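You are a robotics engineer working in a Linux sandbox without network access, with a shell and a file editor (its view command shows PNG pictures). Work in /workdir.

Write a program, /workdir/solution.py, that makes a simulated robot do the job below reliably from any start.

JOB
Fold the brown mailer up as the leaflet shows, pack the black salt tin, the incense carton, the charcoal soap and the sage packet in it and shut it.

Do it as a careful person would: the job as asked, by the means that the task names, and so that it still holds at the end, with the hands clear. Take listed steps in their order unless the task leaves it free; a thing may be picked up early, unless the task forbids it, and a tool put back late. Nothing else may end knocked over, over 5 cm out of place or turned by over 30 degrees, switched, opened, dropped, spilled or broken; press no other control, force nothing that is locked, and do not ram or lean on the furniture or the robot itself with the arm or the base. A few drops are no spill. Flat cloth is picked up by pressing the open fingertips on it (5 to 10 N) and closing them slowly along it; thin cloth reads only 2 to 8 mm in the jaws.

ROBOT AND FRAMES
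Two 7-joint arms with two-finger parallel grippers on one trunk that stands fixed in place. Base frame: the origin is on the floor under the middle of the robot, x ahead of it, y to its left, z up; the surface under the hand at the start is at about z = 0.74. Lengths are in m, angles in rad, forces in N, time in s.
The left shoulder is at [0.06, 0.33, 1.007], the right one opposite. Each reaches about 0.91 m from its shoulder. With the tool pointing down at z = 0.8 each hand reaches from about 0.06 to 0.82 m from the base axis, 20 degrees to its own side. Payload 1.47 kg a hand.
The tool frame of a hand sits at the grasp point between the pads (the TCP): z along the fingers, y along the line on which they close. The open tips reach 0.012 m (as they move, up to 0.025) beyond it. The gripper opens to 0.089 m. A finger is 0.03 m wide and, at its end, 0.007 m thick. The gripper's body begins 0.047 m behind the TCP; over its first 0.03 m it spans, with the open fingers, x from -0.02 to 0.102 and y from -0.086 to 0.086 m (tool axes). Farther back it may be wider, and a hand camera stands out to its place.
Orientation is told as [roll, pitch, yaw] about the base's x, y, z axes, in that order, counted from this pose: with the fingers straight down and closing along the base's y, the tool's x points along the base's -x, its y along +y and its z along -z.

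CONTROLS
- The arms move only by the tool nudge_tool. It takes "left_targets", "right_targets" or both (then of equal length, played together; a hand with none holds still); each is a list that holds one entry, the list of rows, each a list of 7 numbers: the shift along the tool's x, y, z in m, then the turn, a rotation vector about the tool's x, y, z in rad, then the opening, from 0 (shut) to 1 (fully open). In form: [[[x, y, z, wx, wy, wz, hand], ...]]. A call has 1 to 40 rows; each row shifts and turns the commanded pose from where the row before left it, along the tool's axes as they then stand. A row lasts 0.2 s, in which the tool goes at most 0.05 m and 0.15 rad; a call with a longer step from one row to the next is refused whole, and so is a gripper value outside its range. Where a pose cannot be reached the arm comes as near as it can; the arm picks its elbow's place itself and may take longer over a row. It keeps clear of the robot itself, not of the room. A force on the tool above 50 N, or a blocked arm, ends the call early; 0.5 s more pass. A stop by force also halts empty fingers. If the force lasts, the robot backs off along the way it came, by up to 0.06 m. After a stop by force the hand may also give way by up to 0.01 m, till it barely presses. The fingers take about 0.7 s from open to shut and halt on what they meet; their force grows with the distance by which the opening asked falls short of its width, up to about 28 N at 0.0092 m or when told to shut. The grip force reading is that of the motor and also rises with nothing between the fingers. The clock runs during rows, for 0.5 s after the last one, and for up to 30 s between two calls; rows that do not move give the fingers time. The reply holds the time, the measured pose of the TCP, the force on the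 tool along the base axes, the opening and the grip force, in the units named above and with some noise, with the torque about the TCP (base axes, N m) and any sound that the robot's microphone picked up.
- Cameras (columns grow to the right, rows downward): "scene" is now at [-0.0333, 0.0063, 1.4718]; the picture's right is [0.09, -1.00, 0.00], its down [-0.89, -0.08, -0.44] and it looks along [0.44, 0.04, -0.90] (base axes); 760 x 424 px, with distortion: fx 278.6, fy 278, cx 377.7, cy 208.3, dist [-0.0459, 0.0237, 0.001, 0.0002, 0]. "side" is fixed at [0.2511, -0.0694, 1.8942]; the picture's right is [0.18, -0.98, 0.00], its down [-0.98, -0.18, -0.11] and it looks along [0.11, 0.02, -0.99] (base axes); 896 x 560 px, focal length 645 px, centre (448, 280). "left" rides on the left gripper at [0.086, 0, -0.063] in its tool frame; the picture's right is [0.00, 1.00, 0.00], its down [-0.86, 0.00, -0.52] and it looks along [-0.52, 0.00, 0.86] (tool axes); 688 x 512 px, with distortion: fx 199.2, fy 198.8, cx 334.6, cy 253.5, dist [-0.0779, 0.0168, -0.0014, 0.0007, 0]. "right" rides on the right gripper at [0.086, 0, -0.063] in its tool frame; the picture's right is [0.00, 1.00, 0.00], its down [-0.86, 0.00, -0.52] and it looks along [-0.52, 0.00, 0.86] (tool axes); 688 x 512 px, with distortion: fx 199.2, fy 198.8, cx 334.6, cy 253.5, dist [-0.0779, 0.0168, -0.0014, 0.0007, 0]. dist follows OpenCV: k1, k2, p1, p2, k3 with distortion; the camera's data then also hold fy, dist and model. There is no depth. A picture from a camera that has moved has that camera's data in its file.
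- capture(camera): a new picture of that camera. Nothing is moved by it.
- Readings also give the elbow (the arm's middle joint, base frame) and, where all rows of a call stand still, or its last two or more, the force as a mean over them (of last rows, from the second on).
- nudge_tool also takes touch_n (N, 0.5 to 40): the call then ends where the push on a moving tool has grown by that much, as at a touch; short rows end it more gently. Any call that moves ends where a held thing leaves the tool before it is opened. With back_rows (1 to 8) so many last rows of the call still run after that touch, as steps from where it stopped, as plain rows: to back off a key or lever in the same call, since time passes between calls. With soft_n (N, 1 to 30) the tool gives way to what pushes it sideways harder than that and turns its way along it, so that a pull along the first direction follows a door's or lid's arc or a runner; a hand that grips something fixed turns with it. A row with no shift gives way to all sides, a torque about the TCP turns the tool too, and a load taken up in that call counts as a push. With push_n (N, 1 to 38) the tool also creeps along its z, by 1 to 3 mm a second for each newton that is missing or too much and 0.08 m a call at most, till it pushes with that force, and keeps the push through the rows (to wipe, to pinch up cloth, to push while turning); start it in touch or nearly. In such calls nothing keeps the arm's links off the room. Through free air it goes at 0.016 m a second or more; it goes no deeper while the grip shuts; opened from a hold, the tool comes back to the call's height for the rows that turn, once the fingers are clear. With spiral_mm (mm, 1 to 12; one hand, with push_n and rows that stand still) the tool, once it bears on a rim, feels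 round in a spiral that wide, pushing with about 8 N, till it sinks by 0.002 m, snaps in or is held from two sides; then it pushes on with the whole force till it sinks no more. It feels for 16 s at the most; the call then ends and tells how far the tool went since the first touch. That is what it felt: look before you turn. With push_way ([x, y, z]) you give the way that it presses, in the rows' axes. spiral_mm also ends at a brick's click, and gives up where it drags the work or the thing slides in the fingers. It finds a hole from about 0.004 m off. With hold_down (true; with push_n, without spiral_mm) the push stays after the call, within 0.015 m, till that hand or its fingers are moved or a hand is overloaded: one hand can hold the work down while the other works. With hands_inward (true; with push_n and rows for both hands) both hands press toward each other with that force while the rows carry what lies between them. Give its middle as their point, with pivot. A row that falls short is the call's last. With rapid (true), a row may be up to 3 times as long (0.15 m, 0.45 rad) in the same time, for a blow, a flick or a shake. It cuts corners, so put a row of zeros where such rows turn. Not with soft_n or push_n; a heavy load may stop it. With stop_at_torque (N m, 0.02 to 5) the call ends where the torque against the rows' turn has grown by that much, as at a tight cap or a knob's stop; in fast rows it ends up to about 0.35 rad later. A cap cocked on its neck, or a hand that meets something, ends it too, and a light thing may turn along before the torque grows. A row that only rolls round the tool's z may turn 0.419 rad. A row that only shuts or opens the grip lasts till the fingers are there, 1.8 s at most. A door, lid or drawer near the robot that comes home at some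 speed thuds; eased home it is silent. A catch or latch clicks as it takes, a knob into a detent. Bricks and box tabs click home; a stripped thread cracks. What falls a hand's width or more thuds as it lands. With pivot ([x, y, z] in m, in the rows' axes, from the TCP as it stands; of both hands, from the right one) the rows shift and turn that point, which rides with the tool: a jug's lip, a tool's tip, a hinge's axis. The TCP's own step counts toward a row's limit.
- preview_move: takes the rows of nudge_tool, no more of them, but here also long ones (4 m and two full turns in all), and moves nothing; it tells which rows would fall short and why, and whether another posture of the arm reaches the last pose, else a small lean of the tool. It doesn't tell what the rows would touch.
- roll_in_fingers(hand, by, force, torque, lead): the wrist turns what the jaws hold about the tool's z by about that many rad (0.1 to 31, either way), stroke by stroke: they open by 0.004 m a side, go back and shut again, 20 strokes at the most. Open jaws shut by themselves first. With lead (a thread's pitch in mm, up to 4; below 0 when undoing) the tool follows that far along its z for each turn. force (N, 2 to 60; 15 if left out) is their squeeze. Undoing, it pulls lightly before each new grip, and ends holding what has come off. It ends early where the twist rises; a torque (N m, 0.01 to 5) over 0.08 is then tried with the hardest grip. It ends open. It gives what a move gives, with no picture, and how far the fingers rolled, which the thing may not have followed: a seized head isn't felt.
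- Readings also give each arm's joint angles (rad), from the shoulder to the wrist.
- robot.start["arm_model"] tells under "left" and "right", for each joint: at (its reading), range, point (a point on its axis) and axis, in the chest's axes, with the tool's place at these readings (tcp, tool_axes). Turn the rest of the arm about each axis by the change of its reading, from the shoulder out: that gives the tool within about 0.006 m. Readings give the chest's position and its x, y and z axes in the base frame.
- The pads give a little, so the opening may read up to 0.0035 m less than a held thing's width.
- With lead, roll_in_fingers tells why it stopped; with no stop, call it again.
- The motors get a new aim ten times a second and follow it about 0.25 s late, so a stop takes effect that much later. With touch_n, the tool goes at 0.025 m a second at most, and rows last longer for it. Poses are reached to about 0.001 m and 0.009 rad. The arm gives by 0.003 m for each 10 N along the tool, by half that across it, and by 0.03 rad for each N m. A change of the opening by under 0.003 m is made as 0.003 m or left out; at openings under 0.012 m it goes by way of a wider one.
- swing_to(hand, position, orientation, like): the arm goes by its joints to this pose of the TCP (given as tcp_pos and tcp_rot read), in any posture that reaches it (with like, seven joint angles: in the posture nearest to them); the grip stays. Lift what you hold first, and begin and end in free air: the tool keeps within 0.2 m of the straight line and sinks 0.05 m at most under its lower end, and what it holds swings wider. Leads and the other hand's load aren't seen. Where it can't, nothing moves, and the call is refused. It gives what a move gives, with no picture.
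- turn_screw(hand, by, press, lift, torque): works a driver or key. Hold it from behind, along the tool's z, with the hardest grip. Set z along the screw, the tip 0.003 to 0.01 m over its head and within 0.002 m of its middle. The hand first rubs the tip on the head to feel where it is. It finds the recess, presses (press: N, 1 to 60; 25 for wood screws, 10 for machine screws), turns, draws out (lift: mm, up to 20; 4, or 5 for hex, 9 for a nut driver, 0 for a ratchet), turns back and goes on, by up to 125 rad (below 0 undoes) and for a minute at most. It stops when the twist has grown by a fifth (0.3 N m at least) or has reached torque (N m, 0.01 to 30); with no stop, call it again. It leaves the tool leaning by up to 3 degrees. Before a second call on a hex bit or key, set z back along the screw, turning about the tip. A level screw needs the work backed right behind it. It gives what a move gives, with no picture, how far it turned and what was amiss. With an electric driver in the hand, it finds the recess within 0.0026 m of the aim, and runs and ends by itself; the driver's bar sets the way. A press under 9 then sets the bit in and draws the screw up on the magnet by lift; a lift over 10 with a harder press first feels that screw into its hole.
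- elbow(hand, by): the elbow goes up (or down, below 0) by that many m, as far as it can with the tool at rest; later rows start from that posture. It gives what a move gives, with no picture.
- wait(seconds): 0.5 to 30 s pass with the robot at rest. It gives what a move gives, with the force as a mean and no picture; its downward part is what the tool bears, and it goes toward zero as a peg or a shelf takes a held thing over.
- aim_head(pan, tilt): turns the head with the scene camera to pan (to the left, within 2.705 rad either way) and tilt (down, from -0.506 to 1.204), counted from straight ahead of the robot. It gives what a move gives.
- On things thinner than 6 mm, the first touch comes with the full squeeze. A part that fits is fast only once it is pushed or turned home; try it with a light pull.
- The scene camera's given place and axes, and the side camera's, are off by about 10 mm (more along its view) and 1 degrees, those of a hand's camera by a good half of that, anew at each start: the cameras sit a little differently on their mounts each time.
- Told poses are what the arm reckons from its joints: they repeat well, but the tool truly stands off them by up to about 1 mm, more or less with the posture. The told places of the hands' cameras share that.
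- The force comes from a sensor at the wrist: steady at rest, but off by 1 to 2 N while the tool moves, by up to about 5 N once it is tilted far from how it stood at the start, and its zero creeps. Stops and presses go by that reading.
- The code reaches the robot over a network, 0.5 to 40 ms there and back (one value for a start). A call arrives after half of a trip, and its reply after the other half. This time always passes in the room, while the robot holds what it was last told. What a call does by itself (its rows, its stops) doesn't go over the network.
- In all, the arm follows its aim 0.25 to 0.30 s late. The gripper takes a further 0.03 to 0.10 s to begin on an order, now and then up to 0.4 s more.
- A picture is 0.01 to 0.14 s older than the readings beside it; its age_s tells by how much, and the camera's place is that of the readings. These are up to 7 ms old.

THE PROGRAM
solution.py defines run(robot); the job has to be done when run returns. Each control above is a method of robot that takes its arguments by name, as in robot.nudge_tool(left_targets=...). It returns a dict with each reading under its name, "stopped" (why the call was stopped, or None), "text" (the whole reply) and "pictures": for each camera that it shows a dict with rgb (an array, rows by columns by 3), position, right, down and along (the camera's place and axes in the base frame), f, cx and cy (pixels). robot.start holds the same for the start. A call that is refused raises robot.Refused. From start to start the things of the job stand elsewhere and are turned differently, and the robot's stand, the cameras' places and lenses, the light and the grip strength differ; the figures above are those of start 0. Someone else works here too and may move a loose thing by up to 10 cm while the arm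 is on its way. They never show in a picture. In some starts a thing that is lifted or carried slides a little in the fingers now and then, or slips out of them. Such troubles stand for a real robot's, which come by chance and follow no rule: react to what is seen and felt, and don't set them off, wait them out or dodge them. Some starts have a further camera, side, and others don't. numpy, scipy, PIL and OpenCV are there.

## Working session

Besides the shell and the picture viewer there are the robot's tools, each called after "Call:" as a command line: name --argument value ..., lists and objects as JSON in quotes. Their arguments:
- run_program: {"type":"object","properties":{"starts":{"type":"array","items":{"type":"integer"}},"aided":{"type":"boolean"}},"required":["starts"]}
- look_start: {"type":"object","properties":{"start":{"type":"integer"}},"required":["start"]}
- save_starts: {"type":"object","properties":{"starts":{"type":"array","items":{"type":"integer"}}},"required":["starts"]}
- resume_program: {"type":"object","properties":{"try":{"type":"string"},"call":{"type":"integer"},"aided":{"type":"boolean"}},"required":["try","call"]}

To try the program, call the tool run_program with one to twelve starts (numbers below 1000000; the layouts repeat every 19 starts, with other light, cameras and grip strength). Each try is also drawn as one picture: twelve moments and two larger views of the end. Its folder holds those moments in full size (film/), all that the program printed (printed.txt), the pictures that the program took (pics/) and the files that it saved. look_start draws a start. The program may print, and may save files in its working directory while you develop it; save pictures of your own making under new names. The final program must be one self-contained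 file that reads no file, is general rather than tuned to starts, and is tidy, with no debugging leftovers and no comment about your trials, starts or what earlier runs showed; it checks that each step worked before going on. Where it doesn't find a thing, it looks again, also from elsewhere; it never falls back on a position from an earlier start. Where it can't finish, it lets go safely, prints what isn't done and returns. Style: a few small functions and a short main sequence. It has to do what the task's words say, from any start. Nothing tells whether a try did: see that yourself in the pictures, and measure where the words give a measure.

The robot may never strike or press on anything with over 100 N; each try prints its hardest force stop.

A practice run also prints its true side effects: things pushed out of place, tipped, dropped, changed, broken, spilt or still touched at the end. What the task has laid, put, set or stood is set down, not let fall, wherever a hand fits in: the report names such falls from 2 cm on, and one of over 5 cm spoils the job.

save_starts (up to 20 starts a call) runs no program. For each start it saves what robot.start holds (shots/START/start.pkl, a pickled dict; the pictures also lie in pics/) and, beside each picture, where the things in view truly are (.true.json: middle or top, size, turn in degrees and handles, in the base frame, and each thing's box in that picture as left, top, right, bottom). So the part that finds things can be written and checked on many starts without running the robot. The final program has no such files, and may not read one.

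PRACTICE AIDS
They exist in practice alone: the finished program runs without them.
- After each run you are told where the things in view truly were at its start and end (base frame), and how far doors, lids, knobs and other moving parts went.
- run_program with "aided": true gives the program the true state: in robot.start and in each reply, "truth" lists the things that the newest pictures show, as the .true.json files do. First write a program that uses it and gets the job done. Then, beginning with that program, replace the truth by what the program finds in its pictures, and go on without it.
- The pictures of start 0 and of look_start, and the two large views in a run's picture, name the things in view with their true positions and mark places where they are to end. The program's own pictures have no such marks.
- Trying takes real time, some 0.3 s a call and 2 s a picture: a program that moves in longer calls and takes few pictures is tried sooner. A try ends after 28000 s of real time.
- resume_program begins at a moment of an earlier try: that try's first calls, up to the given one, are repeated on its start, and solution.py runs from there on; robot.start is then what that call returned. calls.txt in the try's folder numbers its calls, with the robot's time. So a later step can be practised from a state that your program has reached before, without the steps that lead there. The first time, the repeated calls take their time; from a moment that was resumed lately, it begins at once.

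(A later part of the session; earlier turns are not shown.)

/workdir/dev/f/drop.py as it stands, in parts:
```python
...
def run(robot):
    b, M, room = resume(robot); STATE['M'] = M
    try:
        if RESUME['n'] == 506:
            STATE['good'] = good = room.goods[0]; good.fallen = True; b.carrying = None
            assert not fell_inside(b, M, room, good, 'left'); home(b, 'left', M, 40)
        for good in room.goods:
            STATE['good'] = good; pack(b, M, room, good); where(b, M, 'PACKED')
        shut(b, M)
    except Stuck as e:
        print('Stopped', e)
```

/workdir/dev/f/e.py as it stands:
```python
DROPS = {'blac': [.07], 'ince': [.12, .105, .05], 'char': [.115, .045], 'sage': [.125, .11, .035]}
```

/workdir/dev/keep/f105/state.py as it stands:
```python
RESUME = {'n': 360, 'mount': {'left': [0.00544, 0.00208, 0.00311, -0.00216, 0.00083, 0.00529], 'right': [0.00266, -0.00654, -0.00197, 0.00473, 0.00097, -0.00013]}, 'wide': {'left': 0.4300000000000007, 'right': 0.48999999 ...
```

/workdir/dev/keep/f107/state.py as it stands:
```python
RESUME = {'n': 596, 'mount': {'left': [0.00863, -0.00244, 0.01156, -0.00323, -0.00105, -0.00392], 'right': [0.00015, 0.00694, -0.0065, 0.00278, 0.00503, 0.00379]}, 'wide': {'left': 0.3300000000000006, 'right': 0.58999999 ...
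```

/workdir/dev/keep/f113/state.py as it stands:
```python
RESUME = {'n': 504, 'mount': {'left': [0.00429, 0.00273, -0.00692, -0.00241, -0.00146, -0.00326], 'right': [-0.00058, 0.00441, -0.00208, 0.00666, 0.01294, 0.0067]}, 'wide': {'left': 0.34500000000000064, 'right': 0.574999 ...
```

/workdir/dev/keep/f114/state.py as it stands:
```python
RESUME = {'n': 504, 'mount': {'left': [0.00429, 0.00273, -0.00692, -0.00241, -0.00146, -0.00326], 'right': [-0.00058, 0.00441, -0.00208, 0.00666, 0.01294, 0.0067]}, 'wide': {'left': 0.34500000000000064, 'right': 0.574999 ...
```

```bash
cd /workdir && cat dev/f/see.py && cat dev/f/core.py && cat dev/f/frame.py
```

```text
TABLE = .74         # height of the table top
BOARD = .003        # thickness of the mailer's board


def mirrored(half):
    return half + [(u, -v) for u, v in half[::-1]]


# The blank, laid flat: for each panel the one it hangs on, a point and the direction of that crease, and its outline.
PANELS = {
    'floor': (None, None, None, mirrored([(-.0563, .0932), (.0563, .0932)])),
    'front': ('floor', (-.0563, 0), (0, 1), mirrored([(-.111, .003), (-.1195, .01), (-.1195, .0898), (-.0563, .0898)])),
    'back': ('floor', (.0563, 0), (0, -1), mirrored([(.0563, .0898), (.1195, .0898)])),
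    'lid': ('back', (.1195, 0), (0, -1), mirrored([(.1195, .082), (.229, .082)])),
    'tuck': ('lid', (.229, 0), (0, -1), mirrored([(.229, .077), (.269, .077), (.28, .072), (.2855, .061)]))}
for side, s in SIDE.items():
    for name, parent, outline in (
            ('wall', 'floor', [(-.058, .0932), (-.058, .1564), (.058, .1564), (.058, .0932)]),
            ('rim', side + ' wall', [(-.054, .1564), (-.054, .1631), (.054, .1631), (.054, .1564)]),
            ('lining', side + ' rim', [(-.054, .1631), (-.0505, .225), (.0505, .225), (.054, .1631)]),
            ('front ear', 'front', [(-.1163, .0898), (-.1163, .12), (-.1, .1423), (-.06, .1423), (-.06, .0898)]),
            ('back ear', 'back', [(.06, .0898), (.06, .1423), (.1, .1423), (.1163, .12), (.1163, .0898)]),
            ('wing', 'lid', [(.1215, .082), (.127, .101), (.137, .114), (.153, .127), (.169, .136), (.204, .136), (.2215, .082)])):
        PANELS[f'{side} {name}'] = (parent, (0, s * outline[0][1]), (s, 0), [(u, s * v) for u, v in outline[::s]])


def along(outline, step):
    """Points along a clockwise outline, and the outward direction at each."""
    points, outward = [], []
    for a, b in zip(np.array(outline), np.roll(outline, -1, 0)):
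        n = int(max(1, np.linalg.norm(b - a) / step))
        points += [(*(a + (b - a) * (i + .5) / n), 0) for i in range(n)]
        outward += [vec(a[1] - b[1], b[0] - a[0], 0) / np.linalg.norm(b - a)] * n
    return np.array(points), np.array(outward)


EDGES = {name: along(panel[3], .005) for name, panel in PANELS.items()}


def panels(place, angles):
    """Axes and origin of each panel, with the floor at place (x, y, yaw) and the creases folded by these angles."""
    out = {'floor': (rot('z', place[2]), vec(*place[:2], TABLE + BOARD / 2))}
    for name, (parent, point, axis, _) in list(PANELS.items())[1:]:
        (R, t), Q, point = out[parent], turned(np.radians(angles.get(name, 0)) * vec(*axis, 0)), vec(*point, 0)
        out[name] = R @ Q, t + R @ (point - Q @ point)
    return out


def edges(place, angles):
    """Points on all panels' edges, with the outward direction and the panel's normal at each."""
    parts = [(EDGES[n][0] @ R.T + t, EDGES[n][1] @ R.T, np.tile(R[:, 2], (len(EDGES[n][0]), 1))) for n, (R, t) in panels(place, angles).items()]
    return [np.vstack(p) for p in zip(*parts)]


class View:
    """A picture from a hand's camera. Its mounting error (shift and turn) is shared by all its views."""

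    def __init__(self, picture, mount):
        self.mount, self.position = mount, np.array(picture['position'])
        self.axes = np.array([picture[k] for k in ('right', 'down', 'along')])
        self.focal, self.centre = vec(picture['f'], picture.get('fy', picture['f'])), vec(picture['cx'], picture['cy'])
        self.dist = picture.get('dist', [0] * 5)
        self.rgb = cv2.GaussianBlur(picture['rgb'].astype(np.float32), (0, 0), .6)
        red, _, blue = cv2.split(self.rgb)
        self.brown, self.shade = (red - blue) / (red + blue + 40), np.log(self.rgb + 20)
        table = self.sample(self.shade, self.project(np.mgrid[.3:.7:20j, -.5:.5:50j, TABLE:1].T.reshape(1, -1, 3)))[0]
        table = table[table[:, 1] > 4.5]
        if len(table):
            self.shade -= np.median(table[np.argsort(table[:, 0] - table[:, 2])[:len(table) // 2 + 1]], 0)

    def project(self, points):
        X = ((points - self.position) @ self.axes.T - self.mount[:3]) @ turned(self.mount[3:])
        x, y = (X[..., i] / np.maximum(X[..., 2], .01) for i in (0, 1))
        (k1, k2, p1, p2, k3), r = self.dist, x * x + y * y
        bent = np.stack([x * k + 2 * p1 * x * y + p2 * (r + 2 * x * x), y * k + p1 * (r + 2 * y * y) + 2 * p2 * x * y], -1)
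        return np.clip(bent * self.focal + self.centre, -2000, 2000)

    def sample(self, image, pixels):
        """The image's values at these pixels; NaN beyond its border."""
        grid = pixels.reshape(-1, pixels.shape[-2], 2).astype(np.float32)
        out = cv2.remap(image, grid, None, cv2.INTER_LINEAR, borderValue=[np.nan] * 4)
        return out.reshape(pixels.shape[:-1] + image.shape[2:])

    def across(self, points, outward, normal):
        """Pixels of edge points, and the outward direction across the edge in the picture."""
        at = self.project(points)
        run = self.project(points + np.cross(normal, outward) * 1e-4) - at
        way = run[..., ::-1] * (1, -1) / (np.linalg.norm(run, axis=-1, keepdims=True) + 1e-12)
        return at, way * np.sign(((self.project(points + outward * 1e-4) - at) * way).sum(-1, keepdims=True))

    def cover(self, points):
        """The part of the picture that the panels with these edge points fill."""
        cover = np.zeros_like(self.brown)
        for part in np.split(self.project(points), np.cumsum([len(e[0]) for e in EDGES.values()])[:-1]):
            cv2.fillConvexPoly(cover, cv2.convexHull(np.round(part * 16).astype(np.int32)), 1, shift=4)
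        return cover

    def outline(self, place, angles, span):
        """Match the mailer's outline with the brown in the picture: which edge points, on which face, lie where."""
        points, outward, normal = edges(place, angles)
        at, way = self.across(points, outward, normal)
        face = np.sign(((self.project(points + normal * 1e-4) - at) * way).sum(1, keepdims=True)) * BOARD / 2
        at, steps = self.project(points + normal * face), np.arange(-span - 1.5, span + 1.6, .5)
        line = at[:, None] + way[:, None] * steps[:, None]
        brown = self.sample(self.brown, line)
        fall = np.nan_to_num(brown[:, :-4] - brown[:, 4:])
        best = fall[:, 1:-1].argmax(1) + 1
        a, b, c = (fall[np.arange(len(at)), best + i] for i in (-1, 0, 1))
        offset = steps[best + 2] + .25 * (c - a) / np.maximum(2 * b - a - c, 1e-6)
        good = (b > .06) & (b >= np.maximum(a, c)) & (self.sample(self.cover(points), line)[:, steps >= 2].max(1) == 0)
        return good, face[good], (at + way * offset[:, None])[good], way[good]

    @cached_property
    def grain(self):
        """Direction (doubled) and strength of the edges on and round the brown parts of the picture."""
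        down, right = np.gradient(self.shade, axis=(0, 1))
        slope, near = right + 1j * down, cv2.dilate((self.brown > .15).astype(np.uint8), np.ones((3, 3)))
        edge = (slope ** 2).sum(-1) / ((np.abs(slope) ** 2).sum(-1) + .1 ** 2) * near
        return np.dstack([edge.real, edge.imag]).astype(np.float32)

    @cached_property
    def board(self):
        """Above 0 where the picture shows board, below where it doesn't; 0 on the black fingers and the hand below them."""
        return np.clip((self.brown - .14) / .05, -.5, 1) * (self.rgb.max(-1) > 50) * (np.arange(len(self.rgb)) < 400)[:, None]

    def panel_score(self, frames, name):
        """How well the picture shows those of a panel's free edges that no other panel hides."""
        (R, t), (flat, outward), (hinge, axis) = frames[name], EDGES[name], PANELS[name][1:3]
        points, outward = flat @ R.T + t, outward @ R.T
        seen = np.abs((flat[:, :2] - hinge) @ axis[::-1]) > .012
        for other, (Q, origin) in frames.items():
            p, eye = (points - origin) @ Q, (self.position - origin) @ Q
            k = p[:, 2:] / (p[:, 2:] - eye[2] + 1e-12)
            seen &= (k[:, 0] < .01) | (k[:, 0] > 1) | ((((p + (eye - p) * k)[:, None] - EDGES[other][0]) * EDGES[other][1]).sum(-1).max(1) > 0)
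        at, way = self.across(points, outward, R[:, 2])
        length = np.linalg.norm(self.project(points + np.cross(R[:, 2], outward) * .005) - at, axis=1)
        grain = np.nan_to_num(self.sample(self.grain, at[:, None] + way[:, None] * np.arange(-2, 3)[:, None])) @ (1, 1j)
        return (((grain * (way @ (1, -1j))[:, None] ** 2).real.max(1) - .25) * np.minimum(length, 5))[seen].sum()


def fit_mailer(views, place, angles, loose=(), mounts=(), spans=(10, 5, 3, 2)):
    """Bring the model's outline onto the pictures, freeing the place, the loose angles and the given camera mounts.

    Returns how many points of the outline fit, and the place."""
    angles, count = dict(angles), len(loose)
    first = np.r_[place, [angles[n] for n in loose], np.ravel(mounts)]
    scale = np.r_[.03, .03, 15, [.8] * count, [.02, .02, .02, .04, .04, .04] * len(mounts)]

    def misses(x, matches, slack):
        state = first + x * scale
        angles.update(zip(loose, state[3:]))
        for mount, value in zip(mounts, state[3 + count:].reshape(-1, 6)):
            mount[:] = value
        points, _, normal = edges(state[:3], angles)
        miss = np.concatenate([((v.project(points[good] + normal[good] * face) - at) * way).sum(1)
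                               for v, (good, face, at, way) in zip(views, matches)])
        return np.r_[x, np.sign(miss) * slack * np.sqrt(np.log1p((miss / slack) ** 2))]

    x = np.zeros(len(first))
    for span in spans:
        matches = [v.outline((first + x * scale)[:3], angles, span) for v in views]
        x = least_squares(misses, x, args=(matches, span / 4), max_nfev=10).x
        miss = misses(x, matches, span)[len(x):]
    return (np.abs(miss) < 1).sum(), (first + x * scale)[:3]


def crease_angle(views, place, angles, name, expected):
    """The angle of a crease at which the panels that hang on it match the pictures best; in doubt the expected."""
    def hanging(top):
        return [top] + [low for n, panel in PANELS.items() if panel[0] == top for low in hanging(n)]

    def score(angle):
        frames = panels(place, {**angles, name: angle})
        area = sum((view.cover(edges(place, {**angles, name: angle})[0]) * view.board).sum() for view in views)
        return sum(view.panel_score(frames, n) for view in views for n in hanging(name)) + area / 30 + 20 * (angle >= expected - 9)

    best = max(range(expected + 9, -10, -3), key=score)
    return best if best < expected - 9 else expected


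def search_mailer(views, angles, place, spread):
    """Rough place of the mailer within this spread (x, y, yaw): where brown lies inside its edges and none outside."""
    points, outward, _ = (part[::7] for part in edges((0, 0, 0), angles))
    for step in (vec(.02, .02, 8), vec(.005, .005, 2)):
        xs, ys, yaws = (np.arange(c - h, c + h + d / 2, d) for c, h, d in zip(place, spread, step))
        shifts, best = np.stack(np.meshgrid(xs, ys, [0]), -1).reshape(-1, 1, 3), -np.inf
        probes = np.vstack([points - outward * step[0] * .8, points + outward * step[0] * .8])
        for yaw in yaws:
            brown = np.array([v.sample(v.brown, v.project(probes @ rot('z', yaw).T + shifts)) for v in views])
            score = np.nan_to_num(np.clip(brown / .1 - 1, 0, 1), nan=.5).sum(0) @ np.repeat([1, -.6], len(points))
            if score.max() > best:
                best, place = score.max(), vec(*shifts[score.argmax(), 0, :2], yaw)
        spread = step
    return place
import re
from contextlib import suppress
from functools import cached_property, partial
from itertools import permutations

import cv2
import numpy as np
from scipy.optimize import least_squares
from scipy.spatial import cKDTree
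from scipy.spatial.transform import Rotation

HANDS = ('left', 'right')
SIDE = {'left': 1, 'right': -1}
OTHER = {'left': 'right', 'right': 'left'}
OUT = {'left': -90, 'right': 90}    # yaw at which a hand's camera is on its outer side
DOWN = np.diag([-1., 1., -1.])      # tool axes with the fingers straight down
FULL = 0.0888                       # widest opening
HOLD = 35                           # force with which one hand holds the mailer down for the other


class Stuck(Exception):
    """A step did not work."""


def vec(*v):
    return np.array(v, float)


def rot(axis, deg):
    return Rotation.from_euler(axis, deg, degrees=True).as_matrix()


def rotvec(R):
    return Rotation.from_matrix(R).as_rotvec()


def turned(v):
    return Rotation.from_rotvec(v).as_matrix()


def reach(gap):
    """How far the fingertips stand beyond the TCP at this opening."""
    return np.sqrt(.055 ** 2 - (gap / 2 - .0089) ** 2) - .0299


class Arm:
    """Kinematics of one arm, from the robot's own model."""

    def __init__(self, model, chest):
        self.at, self.range = np.array(model['at']), np.array(model['range'])
        self.points = np.array(model['point']) + chest
        self.axes = np.array(model['axis']) / np.linalg.norm(model['axis'], axis=1)[:, None]
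        self.tcp = np.array(model['tcp']) + chest
        self.R = Rotation.from_matrix(np.array(model['tool_axes']).T).as_matrix()
        self.out = vec(0, np.sign(self.points[0][1]), 0)
        self.wide = .33     # how far out to its side the elbow may go

    def forward(self, q):
        R, t, points, axes = np.eye(3), np.zeros(3), [], []
        for point, axis, Q in zip(self.points, self.axes, turned(self.axes * (q - self.at)[:, None])):
            points.append(R @ point + t)
            axes.append(R @ axis)
            t, R = t + R @ (point - Q @ point), R @ Q
        p, points, axes = R @ self.tcp + t, np.array(points), np.array(axes)
        return p, R @ self.R, np.vstack([np.cross(axes, p - points).T, axes.T]), points

    def bearing(self, point):
        return np.arctan2(point[1] - self.points[0][1], point[0] - self.points[0][0])

    def swept(self, start, end):
        """By how many degrees the hand turns if it goes from one spot to another with its wrist still."""
        return np.degrees(self.bearing(end) - self.bearing(start))

    def elbow(self, q):
        return self.forward(q)[3][3] @ self.out

    def follow(self, q, p, R, wide=np.inf, upright=False):
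        """The joint angles next to q for a pose, with the elbow upright or at most so far out; and the error left."""
        for _ in range(60):
            a, B, J, points = self.forward(q)
            over = max(0, points[3] @ self.out - wide)
            err = np.r_[p - a, .3 * rotvec(R @ B.T), -q[2] if upright else -over]
            if np.abs(err).max() < 1e-4:
                break
            elbow = np.eye(7)[2] if upright else np.cross(J[3:].T, points[3] - points) @ self.out * (np.arange(7) < 3) * (over > 0)
            J = np.vstack([J[:3], .3 * J[3:], elbow])
            step = J.T @ np.linalg.solve(J @ J.T + 2e-4 * np.eye(7), err)
            q = q + step * min(1, .4 / np.abs(step).max())
        return q, np.abs(err).max()

    def chain(self, q, poses, wide=np.inf):
        for p, R, _ in poses:
            q = self.follow(q, p, R, wide)[0]
            yield q

    def solve(self, p, R):
        """Joint angles for a pose, with the elbow up and not too far out; and how badly they do."""
        q = vec(self.bearing(p - R[:, 2] * .2) * self.axes[0][2], 0, 0, 2.2, 0, 1, 0)
        q[6] = rotvec(self.forward(q)[1].T @ R)[2] * np.sign(self.axes[6] @ self.R[:, 2])
        q, error = self.follow(self.follow(q, p, R, upright=True)[0], p, R, self.wide)
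        q[[4, 6]] = (q[[4, 6]] + np.pi) % (2 * np.pi) - np.pi
        margin = np.minimum(q - self.range[:, 0], self.range[:, 1] - q)
        return q, error + .1 * np.maximum(0, .2 - margin).sum()


class Hands:
    """Both hands, moved by absolute poses (position, axes, opening) in the base frame."""

    def __init__(self, robot):
        self.robot, self.now = robot, robot.start
        chest = np.array(robot.start['chest position'])
        self.arm = {h: Arm(robot.start['arm_model'][h], chest) for h in HANDS}
        self.aim = {h: self.pose(h) for h in HANDS}
        self.gap = {h: self.now[h + '_opening'] for h in HANDS}
        self.mount = {h: np.zeros(6) for h in HANDS}
        self.clicks, self.jolts, self.carrying = 0, 0, None

    def view(self, hand):
        return View(self.robot.capture(camera=hand)['pictures'][hand], self.mount[hand])

    def pose(self, hand):
        R = Rotation.from_euler('xyz', self.now[hand + '_tcp_rot']).as_matrix() @ DOWN
        return np.array(self.now[hand + '_tcp_pos']), R

    def force(self, hand):
        return np.array(self.now[hand + '_force'])

    def holds(self, hand):
        return self.now[hand + '_gripper_force'] > 1.5 and self.now[hand + '_opening'] > self.gap[hand] + .0005

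    def steps(self, ways, step, turn):
        """Cut the hands' ways into steps short enough for a row, keeping the hands in time with each other."""
        last = [(*self.aim[h], self.gap[h]) for h in ways]
        for poses in zip(*ways.values()):
            legs = [(p, R, gap, q - p, rotvec(R.T @ Q), g - gap) for (p, R, gap), (q, Q, g) in zip(last, poses)]
            n = int(np.ceil(max(max(np.linalg.norm(leg[3]) / step, np.linalg.norm(leg[4]) / turn, .5) for leg in legs) - 1e-6))
            for t in np.arange(1, n + 1) / n:
                yield [(p + shift * t, R @ turned(spin * t), gap + wider * t) for p, R, gap, shift, spin, wider in legs]
            last = poses

    def note(self, reply, hands):
        """Take in the reply to a move; True if something harmless has cut it short and it is to go on."""
        holding = [h for h in HANDS if h not in hands and self.force(h)[2] > .8 * HOLD]
        self.now, stop = reply, reply['stopped'] or ''
        self.clicks += str(reply.get('heard')).count('click')
        if stop:
            self.aim.update({h: self.pose(h) for h in (*hands, *holding)})
        if holding and f'{holding[0]} hand' in stop and self.jolts < 3:     # a jolt ends the hold of a resting hand
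            self.jolts += 1
            self.press(holding[0], HOLD)
            return True
        if 'limit' in stop or 'blocked' in stop:
            raise Stuck(f'an arm met something ({stop})')
        return 'held thing' in stop and not self.carrying

    def go(self, ways, step=.04, turn=.13, **options):
        """Lead one or both hands through lists of poses; True if the move was stopped early."""
        steps = list(self.steps(ways, step, turn))
        while steps:
            rows = {h: [] for h in ways}
            for poses in steps[:40]:
                for hand, (q, Q, gap) in zip(ways, poses):
                    p, R = self.aim[hand]
                    rows[hand].append(np.r_[R.T @ (q - p), rotvec(R.T @ Q), np.clip(gap / FULL, 0, 1)].tolist())
                    self.aim[hand], self.gap[hand] = (q, Q), gap
            reply = self.robot.nudge_tool(**{h + '_targets': [rows[h]] for h in ways}, **options)
            if self.note(reply, ways):
                row = re.search(r'in row (\d+)', reply['text'])
                rest = steps[int(row[1]) - 1 if row else 0:] or steps[-1:]
                return self.go(dict(zip(ways, zip(*rest))), step, turn, **options)
            if 'push_n' in options:
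                self.aim.update({h: self.pose(h) for h in ways})
            if self.now['stopped']:
                return True
            steps = steps[40:]
        return False

    def move(self, hand, way, **options):
        return self.go({hand: way}, **options)

    def here(self, hand, shift=(0, 0, 0), gap=None):
        p, R = self.aim[hand]
        return p + shift, R, self.gap[hand] if gap is None else gap

    def travel(self, hand, way, **options):
        """A move through free air; by short swings where rows would let the elbow stray toward the wall."""
        arm, poses = self.arm[hand], [step[0] for step in self.steps({hand: way}, .04, .13)]
        joints = np.array(self.now[hand + '_joint angles'])
        wide = max(arm.wide, arm.elbow(joints) - .012)
        if max(map(arm.elbow, arm.chain(joints, poses))) > wide + .015:
            for pose, like in zip(poses, arm.chain(joints, poses, wide)):
                self.swing(hand, (*pose[:2], self.gap[hand]), like)
            way = way[-1:]
        return self.move(hand, way, **options)

    def swing(self, hand, pose, like=None):
        """Go by the joints to a pose in free air, in the elbow-up posture unless another is given; then set the grip."""
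        p, R = self.aim[hand] = pose[:2]
        like = self.arm[hand].solve(p, R)[0] if like is None else like
        if self.note(self.robot.swing_to(hand=hand, position=p.tolist(), like=like.tolist(),
                                         orientation=Rotation.from_matrix(R @ DOWN).as_euler('xyz').tolist()), [hand]):
            self.swing(hand, pose, like)
        elif abs(pose[2] - self.gap[hand]) > .003:
            self.move(hand, [pose])

    def touch(self, hand, shift, force=3, step=.04):
        return self.move(hand, [self.here(hand, shift)], touch_n=force, step=step)

    def settle(self, hand, pose):
        """Go to a pose in free air and take up any difference between the robot's aim and ours."""
        self.move(hand, [pose])
        self.aim[hand] = self.pose(hand)
        self.move(hand, [pose])

    def rise(self, hand, to):
        """Straight up till the TCP is at this height."""
        for _ in range(3):
            lack = to - self.pose(hand)[0][2]
            if lack > .005:
                self.travel(hand, [self.here(hand, (0, 0, lack))])
                self.aim[hand] = self.pose(hand)

    def hold_down(self, hand, force=HOLD):
        self.touch(hand, (0, 0, -.03))
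        self.press(hand, force)

    def downward(self, hand, force):
        return dict(push_n=force, push_way=(self.aim[hand][1].T @ vec(0, 0, -1)).tolist())

    def press(self, hand, force):
        """Press down on what the fingers touch, without pushing it aside, and keep pressing."""
        for share in (.5, 1, 1):
            ease = self.force(hand) * vec(1, 1, 0) * (2 if share == 1 and self.force(hand)[2] < .7 * force else 1) * .0005
            self.move(hand, [self.here(hand, ease)] * 5, hold_down=True, **self.downward(hand, force * share))


class Frame:
    """Axes u, v, z at a place (x, y, yaw) on the table."""

    def __init__(self, place):
        self.place = np.array(place, float)

    @property
    def R(self):
        return rot('z', self.place[2])

    def point(self, u, v, z):
        return vec(*self.place[:2], TABLE) + self.R @ vec(u, v, z)

    def spot(self, at):
        return vec(*self.point(*at, 0)[:2], self.place[2])

    def pose(self, at, yaw=0, lean=(0, 0), gap=0., finger=0):
        """The pose that puts a fingertip (-1, 1, or 0 for between them) at a point; the wrist leans toward u, v."""
        R = self.R @ turned(np.radians([-lean[1], lean[0], 0])) @ rot('z', yaw) @ DOWN
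        return self.point(*at) - R @ vec(0, finger * gap / 2, reach(gap)), R, gap

    def tip(self, pose, gap, finger=0):
        return self.R.T @ (pose[0] + pose[1] @ vec(0, finger * gap / 2, reach(gap)) - self.point(0, 0, 0))


class Crease:
    """A level crease of the mailer, worked by the outer finger of a hand that closes across it."""

    def __init__(self, frame, at, out, yaw):
        self.frame, self.at, self.out, self.yaw = frame, vec(*at), vec(*out), yaw
        self.finger = np.sign(rot('z', yaw)[:2, 1] @ self.out)

    def place(self, d, z, lean=3, gap=FULL):
        return self.frame.pose((*(self.at + self.out * d), z), self.yaw, self.out * lean, gap, self.finger)

    def arc(self, r, deg, lean=3, gap=FULL, z=0.):
        return self.place(r * np.cos(np.radians(deg)), z + r * np.sin(np.radians(deg)), lean, gap)

    def tip(self, pose, gap=FULL):
        p = self.frame.tip(pose, gap, self.finger)
        return (p[:2] - self.at) @ self.out, p[2]
```

```bash
cd /workdir && cat dev/f/hook.py && cat dev/f/state.py | cut -c1-1500 && cat dev/dq.sh dev/q.sh dev/mkf.sh && cat dev/f/shut.py
```

```text
import json, time, pickle, sys
np.set_printoptions(suppress=True, precision=3, linewidth=200)
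_log = open('log.txt', 'w'); _shots = open('shots.pk', 'wb'); _calls = open('calls.pk', 'wb')
def print(*a):
    _log.write(' '.join(str(x) for x in a) + '\n'); _log.flush()
TH, STATE = {}, {'n': 0, 'shots': 0, 'step': ''}
def _who():
    f, out = sys._getframe(2), []
    while f and f.f_code.co_name != 'run':
        if f.f_code.co_name[0] not in '_<' and f.f_code.co_name not in ('go', 'move', 'view', 'look', 'call', 'fold', 'fold_up', 'get_ready', 'measure'): out.append(f.f_code.co_name)
        f = f.f_back
    return '/'.join(out[::-1][-3:])
def _name(n): return {'front wall': 'front', 'back wall': 'back', 'tuck flap': 'tuck'}.get(n, n).replace('outer wall', 'wall').replace('wall top', 'rim').replace('inner wall', 'lining').replace('lid wing', 'wing')
class Loud:
    def __init__(self, robot): self.robot, self.start, self.Refused = robot, robot.start, robot.Refused
    def __getattr__(self, name):
        def call(**k):
            STATE['n'] += 1
            r = getattr(self.robot, name)(**k)
            if name == 'capture':
                p = dict(r['pictures'][k['camera']]); rgb = p.pop('rgb'); T = {t['name']: t for t in r.get('truth') or []}; TH.update(T); STATE.setdefault('fresh', {}).update(T)
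                pickle.dump(dict(tag=_who(), hand=k['camera'], pic=p, png=cv2.imencode('.png', rgb)[1], truth=r.get('truth'), n=STATE['n'], now=STATE.get('now'),
                                 mount=STATE['b'].mount.get(k['camera'], np.zeros(6)).copy()), _shots); _shots.flush(); STATE['shots'] += 1
            elif 'chest axes' in r['text']:
                STATE['now'] = {k: v for k, v in r.items() if k.startswith(('left', 'right', 'time'))}
                pickle.dump(dict(n=STATE['n'], who=_who(), call=name, args=k, **STATE['now']), _calls); _calls.flush()
                for e in r['text'].split('chest axes')[1].split('\n')[1:]:
                    if not e.startswith(('head pan', 'stops so', 'hardest press')) and 'held thing left' not in e * (not STATE['b'].carrying) and 'changed by as much' not in e and not ('touch_n' in k and 'touch' in e and 'touch' in _who()) and 'push_n' not in k or 'click' in e:
                        print('  #%d %s: %s' % (STATE['n'], _who(), e[:150]))
            return r
        return call
_init = Hands.__init__
def _hands(self, robot):
    STATE['b'] = self; _init(self, Loud(robot))
Hands.__init__ = _hands
_go = Hands.go
def _loud_go(self, *a, **k):
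    r = _go(self, *a, **k)
    for h in HANDS:
        if h in a[0] and 'rise' not in _who() and 'settle' not in _who():
            e = 1000 * (self.pose(h)[0] - self.aim[h][0])
            if np.abs(e).max() > 6 and np.abs(self.force(h)).max() < 3: print('  SHORT', STATE['n'], _who(), h, self.pose(h)[0], np.round(e, 1), self.now[h + '_joint angles'])
    return r
Hands.go = _loud_go
def true_state(T):
    A = {_name(n[13:]): t['now'] for n, t in T.items() if 'now' in t}; m = T.get('brown mailer')
    return m and vec(*m['centre'][:2], (m['yaw'] + 270) % 360 - 180), A
def _short(n): return ''.join(w[0] for w in n.split()) if ' ' in n and n.split()[1] != 'wing' else n[0] + 'g' if ' ' in n else n
CHEAT = False; SIDECAM = True
_look = Mailer.look
def _loud_look(self, *a, **k):
    STATE['fresh'] = {}; before = (self.place.copy(), dict(self.angles)); r = _look(self, *a, **k); n = STATE['n']
    if TH and SIDECAM:
        for cam in ('side', 'scene'):
            if cam in self.b.robot.start['pictures'] or cam == 'scene' and 'brown mailer' not in STATE['fresh']:
                self.b.robot.capture(camera=cam); break
    p, A = true_state(STATE['fresh'])
    pickle.dump(dict(look=n, who=_who(), before=before, args=a, place=self.place.copy(), angles=dict(self.angles), true=(p, A), mount={h: m.copy() for h, m in self.b.mount.items()},
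        wide={h: self.b.arm[h].wide for h in HANDS}, room='room' in STATE and (STATE['room'].desk, STATE['room'].stand, [g.place for g in STATE['room'].goods])), _calls); _calls.flush()
    e = None if p is None else (self.place - p + (0, 0, 180)) % (1e9, 1e9, 360) - (0, 0, 180) if 0 else np.r_[(self.place - p)[:2] * 1e3, (self.place[2] - p[2] + 180) % 360 - 180]
    changed = [k for k in sorted(A) if abs(A[k] - SEEN.get(k, 0)) > 2.5]; SEEN.update({k: A[k] for k in changed})
    print(n, _who(), self.place if e is None else 'e' + str(np.round(e, 1)), ' '.join('%s=%.0f/%.0f' % (_short(k), A[k], self.angles.get(k, 0)) for k in changed))
    for g in STATE['room'].goods if 'room' in STATE else []:
        t = STATE['fresh'].get(g.name)
        if t and g.place is not None and t['centre'][2] > .78: print('    held', g.name, np.round((np.array(t['centre']) - (*g.place[:2], .8285)) * 1e3, 1), t.get('tilt'))
    if CHEAT:
        if e is not None and (np.abs(e[:2]).max() > 2.5 or abs(e[2]) > 1.3): self.place = p; print('    cheat')
        self.angles.update({k: v for k, v in A.items() if k in self.angles or abs(v) > 2})
    return r
Mailer.look = _loud_look
_sight = Room.sight
def _loud_sight(self, good, views, centre, on_edge):
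    r = _sight(self, good, views, centre, on_edge); t = TH.get(good.name)
    STATE.setdefault('sights', []).append('%s%s %.2f %s' % ('W' if centre is None else 'c', 'E' if on_edge else 'f', r[0], t and np.round((np.array(r[1][:2]) - t['centre'][:2]) * 1e3).astype(int)))
    return r
Room.sight = _loud_sight
_find = Room.find
def _loud_find(self, good, *a, **k):
    STATE['sights'] = []; ok = _find(self, good, *a, **k); t = TH.get(good.name); r = good.place if ok else None
    if good.fallen: print(STATE['n'], 'FIND', good.name[:5], ok, good.on_edge, 't%s' % (t and t.get('tilt')), ' | '.join(STATE['sights']))
    elif t and r is not None:
        print(STATE['n'], 'find', good.name, 'e', np.round(np.r_[(np.array(r[:2]) - t['centre'][:2]) * 1e3, 0 if good.round else (r[2] - t['yaw'] + (0 if 'sage' in good.name else 90)) % 180 - 90], 1))
    else: print(STATE['n'], 'find', good.name, r)
    return ok
Room.find = _loud_find
def _noted(name):
    f = globals()[name]
    def _w(*a, **k):
        r = f(*a, **k); b = STATE['b']
        if name == 'calibrate': p = true_state(TH)[0]; print(STATE['n'], 'calibrate', r, p is not None and np.round((r - p) * (1e3, 1e3, 1), 1), [np.round(m * (1e3, 1e3, 1e3, 57, 57, 57), 1) for m in b.mount.values()])
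        if name == 'pick': print(STATE['n'], 'pick', a[3].name, a[4], r, b.now[a[4] + '_opening'], b.now[a[4] + '_gripper_force'])
        if name == 'crease_angle': print(STATE['n'], 'crease', a[3], r)
        if name == 'fell_inside': print(STATE['n'], 'inside', a[3].name, r)
        if name == 'slide': print(STATE['n'], 'slide', a[1], a[2][0], a[2][-1])
        if name == 'pry_once' and not r: print(STATE['n'], 'pry slipped')
        if name == 'work_places': print('work', r, 'desk', a[0].desk, 'stand', a[0].stand)
        return r
    globals()[name] = _w
for _n in ('fell_inside', 'crease_angle', 'calibrate', 'pick', 'slide', 'pry_once', 'work_places'): _noted(_n)
OLD = {}; SEEN = {}
def ang(b, tag='', cams=('side',)):
    STATE['fresh'] = {}
    for c in cams:
        b.robot.capture(camera=c if c in b.robot.start['pictures'] or c in HANDS else 'scene')
    p, A = true_state(STATE['fresh'])
    for w, e in (('back', 1), ('front', -1)):
        for s in HANDS:
            t = STATE['fresh'].get('brown mailer %s %s ear' % (s, w))
            if t and w not in A and abs(t['axis'][2]) > .01:
                a = np.array(t['axis']) * np.sign(t['axis'][2]); A[w] = np.degrees(np.arctan2(a[2], a[0] * e))
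    print(STATE['n'], tag, '' if p is None or np.abs((p - OLD.get(0, 0)) / (1, 1, 1000)).max() < .0015 else OLD.update({0: p}) or p, ' '.join('%s=%.1f' % (_short(k), A[k]) for k in sorted(A) if abs(A[k] - OLD.get(k, 0)) > .5)); OLD.update(A)
    return p, A
def resume(robot):
    b = Hands(robot); S = RESUME; STATE['n'] = S['n']
    for h in HANDS: b.mount[h][:] = S['mount'][h]; b.arm[h].wide = S['wide'][h]
    M = Mailer(b, S['place']); M.angles = dict(S['angles']); room = None
    if S.get('room'):
        room = Room.__new__(Room); room.desk, room.stand = map(np.array, S['room'][:2]); room.front = room.desk[0] - DESK[0] / 2; room.goods = goods(); STATE['room'] = room
        for g, p in zip(room.goods, S['room'][2]): g.place = None if p is None else np.array(p)
    return b, M, room
_rinit = Room.__init__
def _room(self, *a): STATE['room'] = self; _rinit(self, *a)
Room.__init__ = _room
RESUME = {'n': 506, 'mount': {'left': [0.00238, -0.00044, -0.0026, -0.00277, -0.01343, -0.00241], 'right': [0.00827, 0.00544, -0.00226, 0.003, 0.00243, 0.00044]}, 'wide': {'left': 0.4300000000000007, 'right': 0.4899999999999992}, 'place': [0.388, 0.032, 1.0], 'angles': {'front': 90, 'back': 89, 'tuck': 9, 'lid': 0, 'left wall': 90, 'left rim': 90, 'left lining': 90, 'left front ear': 90, 'left back ear': 90, 'right wall': 90, 'right rim': 90, 'right lining': 90, 'right front ear': 90, 'right back ear': 90}, 'room': ([0.54, -0.03, 0.0], [0.71, -0.363, 2.0], [[0.36, 0.15, 10], [0.651, 0.329, 117], [0.469, -0.359, -116], [0.375, -0.418, -20]])}
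#!/bin/bash
cd /workdir/runs; d=$(ls -d ${1:-[0-9]*}_* | sort | tail -1); grep -E "DROP|PACKED|dragged|FIND|Stopped|#|inside [bics]|SHORT|crease lid" $d/log.txt | sed 's/  */ /g' | cut -c1-170
#!/bin/bash
# short log: drop routine lines
cd /workdir/runs; n=$(ls -d [0-9]* | sort | tail -1 | cut -d_ -f1)
for d in ${1:-$n}_start${2:-*}; do echo "== $d"; python3 - $d/log.txt <<'P'
import sys,re
for l in open(sys.argv[1]):
    l=l.rstrip()
    m=re.search(r'e ?\[ *([-\d. e+]+)\]',l)
    if m and not l.startswith('Stopped') and '#' not in l:
        v=[abs(float(x)) for x in m[1].split()]
        odd=[k for k,a,b in re.findall(r'(\w+)=(-?\d+)/(-?\d+)',l) if abs(int(a)-int(b))>8 and k!='rw']
        if (v[0]<2.6 and v[1]<2.6 and v[2]<(3.1 if 'find' in l else 1.1)) and not odd: continue
    if re.search(r'crease (front 77|back 75|.* ear 82|.* wall 47|.* wing 89|lid 68|lid 90)$',l) or 'calibrate' in l or 'held ' in l[:10] or ' pick ' in l: continue
    print(l[:200].replace("{'left': ",'').replace("'right': ",'').replace('; the commanded pose is now the measured one',''))
P
done
#!/bin/bash
cd /workdir/dev/f; cat core.py frame.py see.py room.py mailer.py pack.py fold.py shut.py main.py "$@" > /workdir/solution.py; python3 -m py_compile /workdir/solution.py && echo ok


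def hold_wall(b, hand, M):
    def at(z):
        return M.pose((-.03, SIDE[hand] * .09, z), SIDE[hand] * 5, (-8, 0))

    home(b, hand, M, SIDE[hand] * 40)
    b.move(hand, [at(.12)])
    b.settle(hand, at(.08))
    b.hold_down(hand)
    M.look()


def fold_wing(b, hand, M):
    """Push a wing of the upright lid round so far that it springs back to about square."""
    s, last = SIDE[hand], 145

    def at(deg, z=.122):
        a, r = np.radians(deg), np.interp(deg, (0, 60), (.045, .042))
        give = np.interp(deg, (-30, 0, 30, 90, 150), (0, .008, .008, 0, -.007))
        return M.pose((.0563 - give - r * np.sin(a), s * (.082 + r * np.cos(a)), z), OUT[hand], (np.interp(deg, (20, 130), (0, -18)), s * 45))

    hold_wall(b, OTHER[hand], M)
    b.swing(hand, at(-40, .22))
    b.settle(hand, at(-40))
    b.move(hand, [at(t) for t in np.arange(-40, 45, 8)], step=.012)
    b.move(hand, [at(t) for t in [*np.linspace(45, last, 14), *[last] * 12, *np.linspace(last, 45, 10)]], step=.012, touch_n=16)
    b.move(hand, [at(45), at(45, .2)])
    for hand in HANDS:
        home(b, hand, M)


def tuck_pose(M, lid, tuck, press=.0015):
    """The pose that holds the lid and its tuck flap at these angles: on the flap's edge at first, then on its face."""
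    def on_flap(down, out):
        a, c = np.radians(lid), np.radians(lid + tuck)
        return vec(.0563 - .1095 * np.sin(a) - down * np.sin(c) + out * np.cos(c), .0647 + .1095 * np.cos(a) + down * np.cos(c) + out * np.sin(c))

    lean = np.interp(lid + tuck, (100, 150), (0, -10))
    if lid + tuck <= 90:
        u, z = on_flap(.056, .0015) + (.0017, -press)
    else:
        u, z = on_flap(.04, .0015 - press) + .0143 * vec(-np.cos(np.radians(lean)), np.sin(np.radians(lean)))
    return M.pose((u, 0, z), 0, (lean, 0), .03)


def back_stop(b, M):
    """Set the left fingertips against the back of the box, so that it can't be pushed away; returns their way out."""
    def at(u, v, z):
        return M.pose((u, v, z), 175, (30, 22))

    b.swing('left', at(.09, .22, .15))
    b.move('left', [at(.095, .17, .05)])
    b.settle('left', at(.09, 0, .035))
    b.move('left', [at(.0695, 0, .035)], step=.01)
    return [at(.09, 0, .035), at(.095, .17, .05), at(.09, .22, .15)]


def tuck_in(b, M):
    """Crease the tuck flap and the lid, let the lid rise again and lead the flap's tip in behind the front wall."""
    lid, tuck = M.angles['lid'], min(M.angles['tuck'], 60)
    way = [(1, 10), (3, 75), (50, 80), (72, 80)] if lid < 20 else [(lid, tuck), (76, 62)]
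    way += [(81, 70), (74, 82), (64, 88), (52, 92), (51, 104), (56, 110), (62, 111), (68, 108)]
    b.swing('right', M.pose((-.03, -.2, .27), -20, (0, 0), .03))
    M.look()
    M.place = M.spot((M.tip(b.pose('left'), 0)[0] - .0713, 0))
    b.move('right', [M.pose((-.03, -.1, .27), 0, (0, 0), .03), tuck_pose(M, *way[0], -.03)])
    b.settle('right', tuck_pose(M, *way[0], -.02))
    b.move('right', [tuck_pose(M, *way[0])], touch_n=4)
    b.move('right', [tuck_pose(M, *angles) for p, q in zip(way, way[1:]) for angles in np.linspace(p, q, 10)], step=.008, touch_n=25)
    b.move('right', [b.here('right', M.R @ vec(-.035, 0, .006))], step=.004)


def press_lid(b, M):
    b.move('right', [M.pose((-.03, 0, .16), 0, (0, 0), .03)])
    b.move('right', [M.pose((-.035, 0, z), 0, (0, 0), .03) for z in (.1, .061)], touch_n=12)
    b.robot.wait(seconds=3)


def shut(b, M):
    """Wings in, tuck flap in, lid down."""
    for hand in HANDS:
        fold(b, hand, M, fold_wing, hand + ' wing', 89, 78)
    way_out, tucked, lid = back_stop(b, M), False, 0
    for _ in range(7):
        step, lid, tuck = (press_lid, 90, 90) if tucked else (tuck_in, 68, 103)
        step(b, M)
        home(b, 'right', M, -40, over=.17)
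        M.angles['tuck'] = tuck
        lid, tuck = M.measure('lid', lid), M.measure('tuck', tuck)
        tucked = lid > 56 and tuck > 75
        if tucked and lid > 84:
            break
    b.move('left', way_out)
    home(b, 'left', M)
    if not tucked or lid <= 84:
        raise Stuck('the lid does not stay shut')
```

```bash
cd /workdir && sed -n 470,512p runs/116_start208/calls.txt | cut -c1-150; ls runs | tail -30; cat dev/res.py
```

```text
470 807.7 s nudge_tool
471 810.6 s nudge_tool
472 815.2 s nudge_tool
473 818.4 s nudge_tool
474 819.9 s nudge_tool
475 829.1 s nudge_tool
476 831.7 s nudge_tool
477 833.5 s nudge_tool
478 834.4 s nudge_tool
479 835.2 s nudge_tool
480 836.0 s nudge_tool
481 837.3 s nudge_tool
482 838.9 s nudge_tool
483 840.4 s nudge_tool
484 842.0 s nudge_tool
485 843.1 s nudge_tool
486 843.9 s nudge_tool
487 844.9 s nudge_tool
488 850.4 s swing_to
489 851.4 s nudge_tool
490 852.1 s nudge_tool
491 853.1 s nudge_tool
492 858.7 s swing_to
493 858.7 s capture
494 858.7 s capture
495 865.5 s swing_to
496 865.5 s capture
497 870.5 s nudge_tool
498 870.5 s capture
499 871.8 s nudge_tool
500 875.5 s nudge_tool
501 876.7 s nudge_tool
502 878.8 s nudge_tool
503 881.6 s nudge_tool
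504 882.6 s swing_to
505 883.4 s nudge_tool
506 886.0 s nudge_tool
507 887.0 s nudge_tool
508 888.1 s nudge_tool
509 888.2 s capture
510 888.2 s capture
511 890.1 s nudge_tool
512 891.1 s swing_to
107_start109
107_start111
108_start109
109_start109
110_start109
111_start105
112_start105
113_start100
113_start101
113_start103
113_start106
113_start109
113_start111
114_start200
114_start201
115_start100
116_start202
116_start203
116_start204
116_start205
116_start206
116_start207
116_start208
116_start209
116_start210
116_start211
116_start212
116_start213
117_start208
118_start208
"""res.py RUN N [fit] -> dev/f/state.py with the state at the last look up to call N"""
from calls import *
run,n=sys.argv[1],int(sys.argv[2]); L=[c for c in stream('/workdir/runs/%s/calls.pk'%run) if 'look' in c and c['look']<=n]
A={}
for c in L: A.update({k:v for k,v in c['true'][1].items() if abs(v)>2 or k in A})
c=L[-1]; li=lambda x:None if x is None else np.round(x,5).tolist()
fit=len(sys.argv)>3
S=dict(n=n,mount={h:li(m) for h,m in c['mount'].items()},wide={h:float(c.get('wide',{}).get(h,.45)) for h in HANDS},place=li(c['place'] if fit or c['true'][0] is None else c['true'][0]),
  angles={k:float(v) for k,v in (c['angles'] if fit else {**c['angles'],**A}).items()},room=c.get('room') and (li(c['room'][0]),li(c['room'][1]),[li(p) for p in c['room'][2]]))
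open('/workdir/dev/f/state.py','w').write('RESUME = %r\n'%S); print(c['look'],c['who'],S['place'],{k:round(v) for k,v in S['angles'].items()})
```

```bash
cd /workdir && ls runs/116_start208 runs/116_start208/pics | head -20; ls runs/116_start208/pics | grep -E '^(49|50)' ; ls runs/116_start208/pics | tail -60 | tr '\n' ' '
```

```text
runs/116_start208:
calls.txt
film
film.png
pics
printed.txt
solution.py

runs/116_start208/pics:
000_left.json
000_left.png
000_right.json
000_right.png
000_scene.json
000_scene.png
000_side.json
000_side.png
006_left.json
006_left.png
007_right.json
426_left.json 426_left.png 427_right.json 427_right.png 459_left.json 459_left.png 460_right.json 460_right.png 471_left.json 471_left.png 472_right.json 472_right.png 512_left.json 512_left.png 513_right.json 513_right.png 544_left.json 544_left.png 545_right.json 545_right.png 547_left.json 547_left.png 549_left.json 549_left.png 561_left.json 561_left.png 562_right.json 562_right.png 573_left.json 573_left.png 574_right.json 574_right.png 578_left.json 578_left.png 580_left.json 580_left.png 583_left.json 583_left.png 586_left.json 586_left.png 591_left.json 591_left.png 592_right.json 592_right.png 595_left.json 595_left.png 596_right.json 596_right.png 599_left.json 599_left.png 600_right.json 600_right.png 603_left.json 603_left.png 604_right.json 604_right.png 607_left.json 607_left.png 608_right.json 608_right.png 
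```

```bash
cd /workdir && cat runs/116_start208/pics/549_left.json | tr -d ' \n' | cut -c1-400; echo; python3 - <<'E'
import re
p='/workdir/dev/f/drop.py'; s=open(p).read()
a=s.index("        if RESUME['n'] == 506:"); z=s.index("        for good in room.goods:")
s=s[:a]+s[z:]
open(p,'w').write(s)
E
cat dev/f/drop.py | tail -12
```

```text
{"position":[0.3059,0.3653,0.8811],"right":[-0.6723,0.7402,0.0002],"down":[0.516,0.4684,0.7171],"along":[0.5308,0.4822,-0.6969],"f":199.2,"cx":334.6,"cy":253.5,"fy":198.8,"dist":[-0.0779,0.0168,-0.0014,0.0007,0],"model":"radial","age_s":0.021}

def drag(b, hand, frame, *a):
    _drag(b, hand, frame, *a); where(b, STATE['M'], 'dragged %s' % np.round(np.ravel(a[:2]) * 1e3).astype(int), None if frame is STATE['M'] else STATE.get('good'))


def run(robot):
    b, M, room = resume(robot); STATE['M'] = M
    try:
        for good in room.goods:
            STATE['good'] = good; pack(b, M, room, good); where(b, M, 'PACKED')
        shut(b, M)
    except Stuck as e:
        print('Stopped', e)
```

```bash
cd /workdir && sed -i "s/'n': 506/'n': 494/; s/\[0.36, 0.15, 10\]/[0.375, 0.43, 0]/" dev/f/state.py && cp dev/f/state.py dev/keep/state208.py && echo "DROPS = {'blac': [.07], 'ince': [.105, .05], 'char': [.115, .045], 'sage': [.11, .035]}" > dev/f/e.py && dev/mkf.sh hook.py state.py drop.py e.py
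```

```text
ok
```

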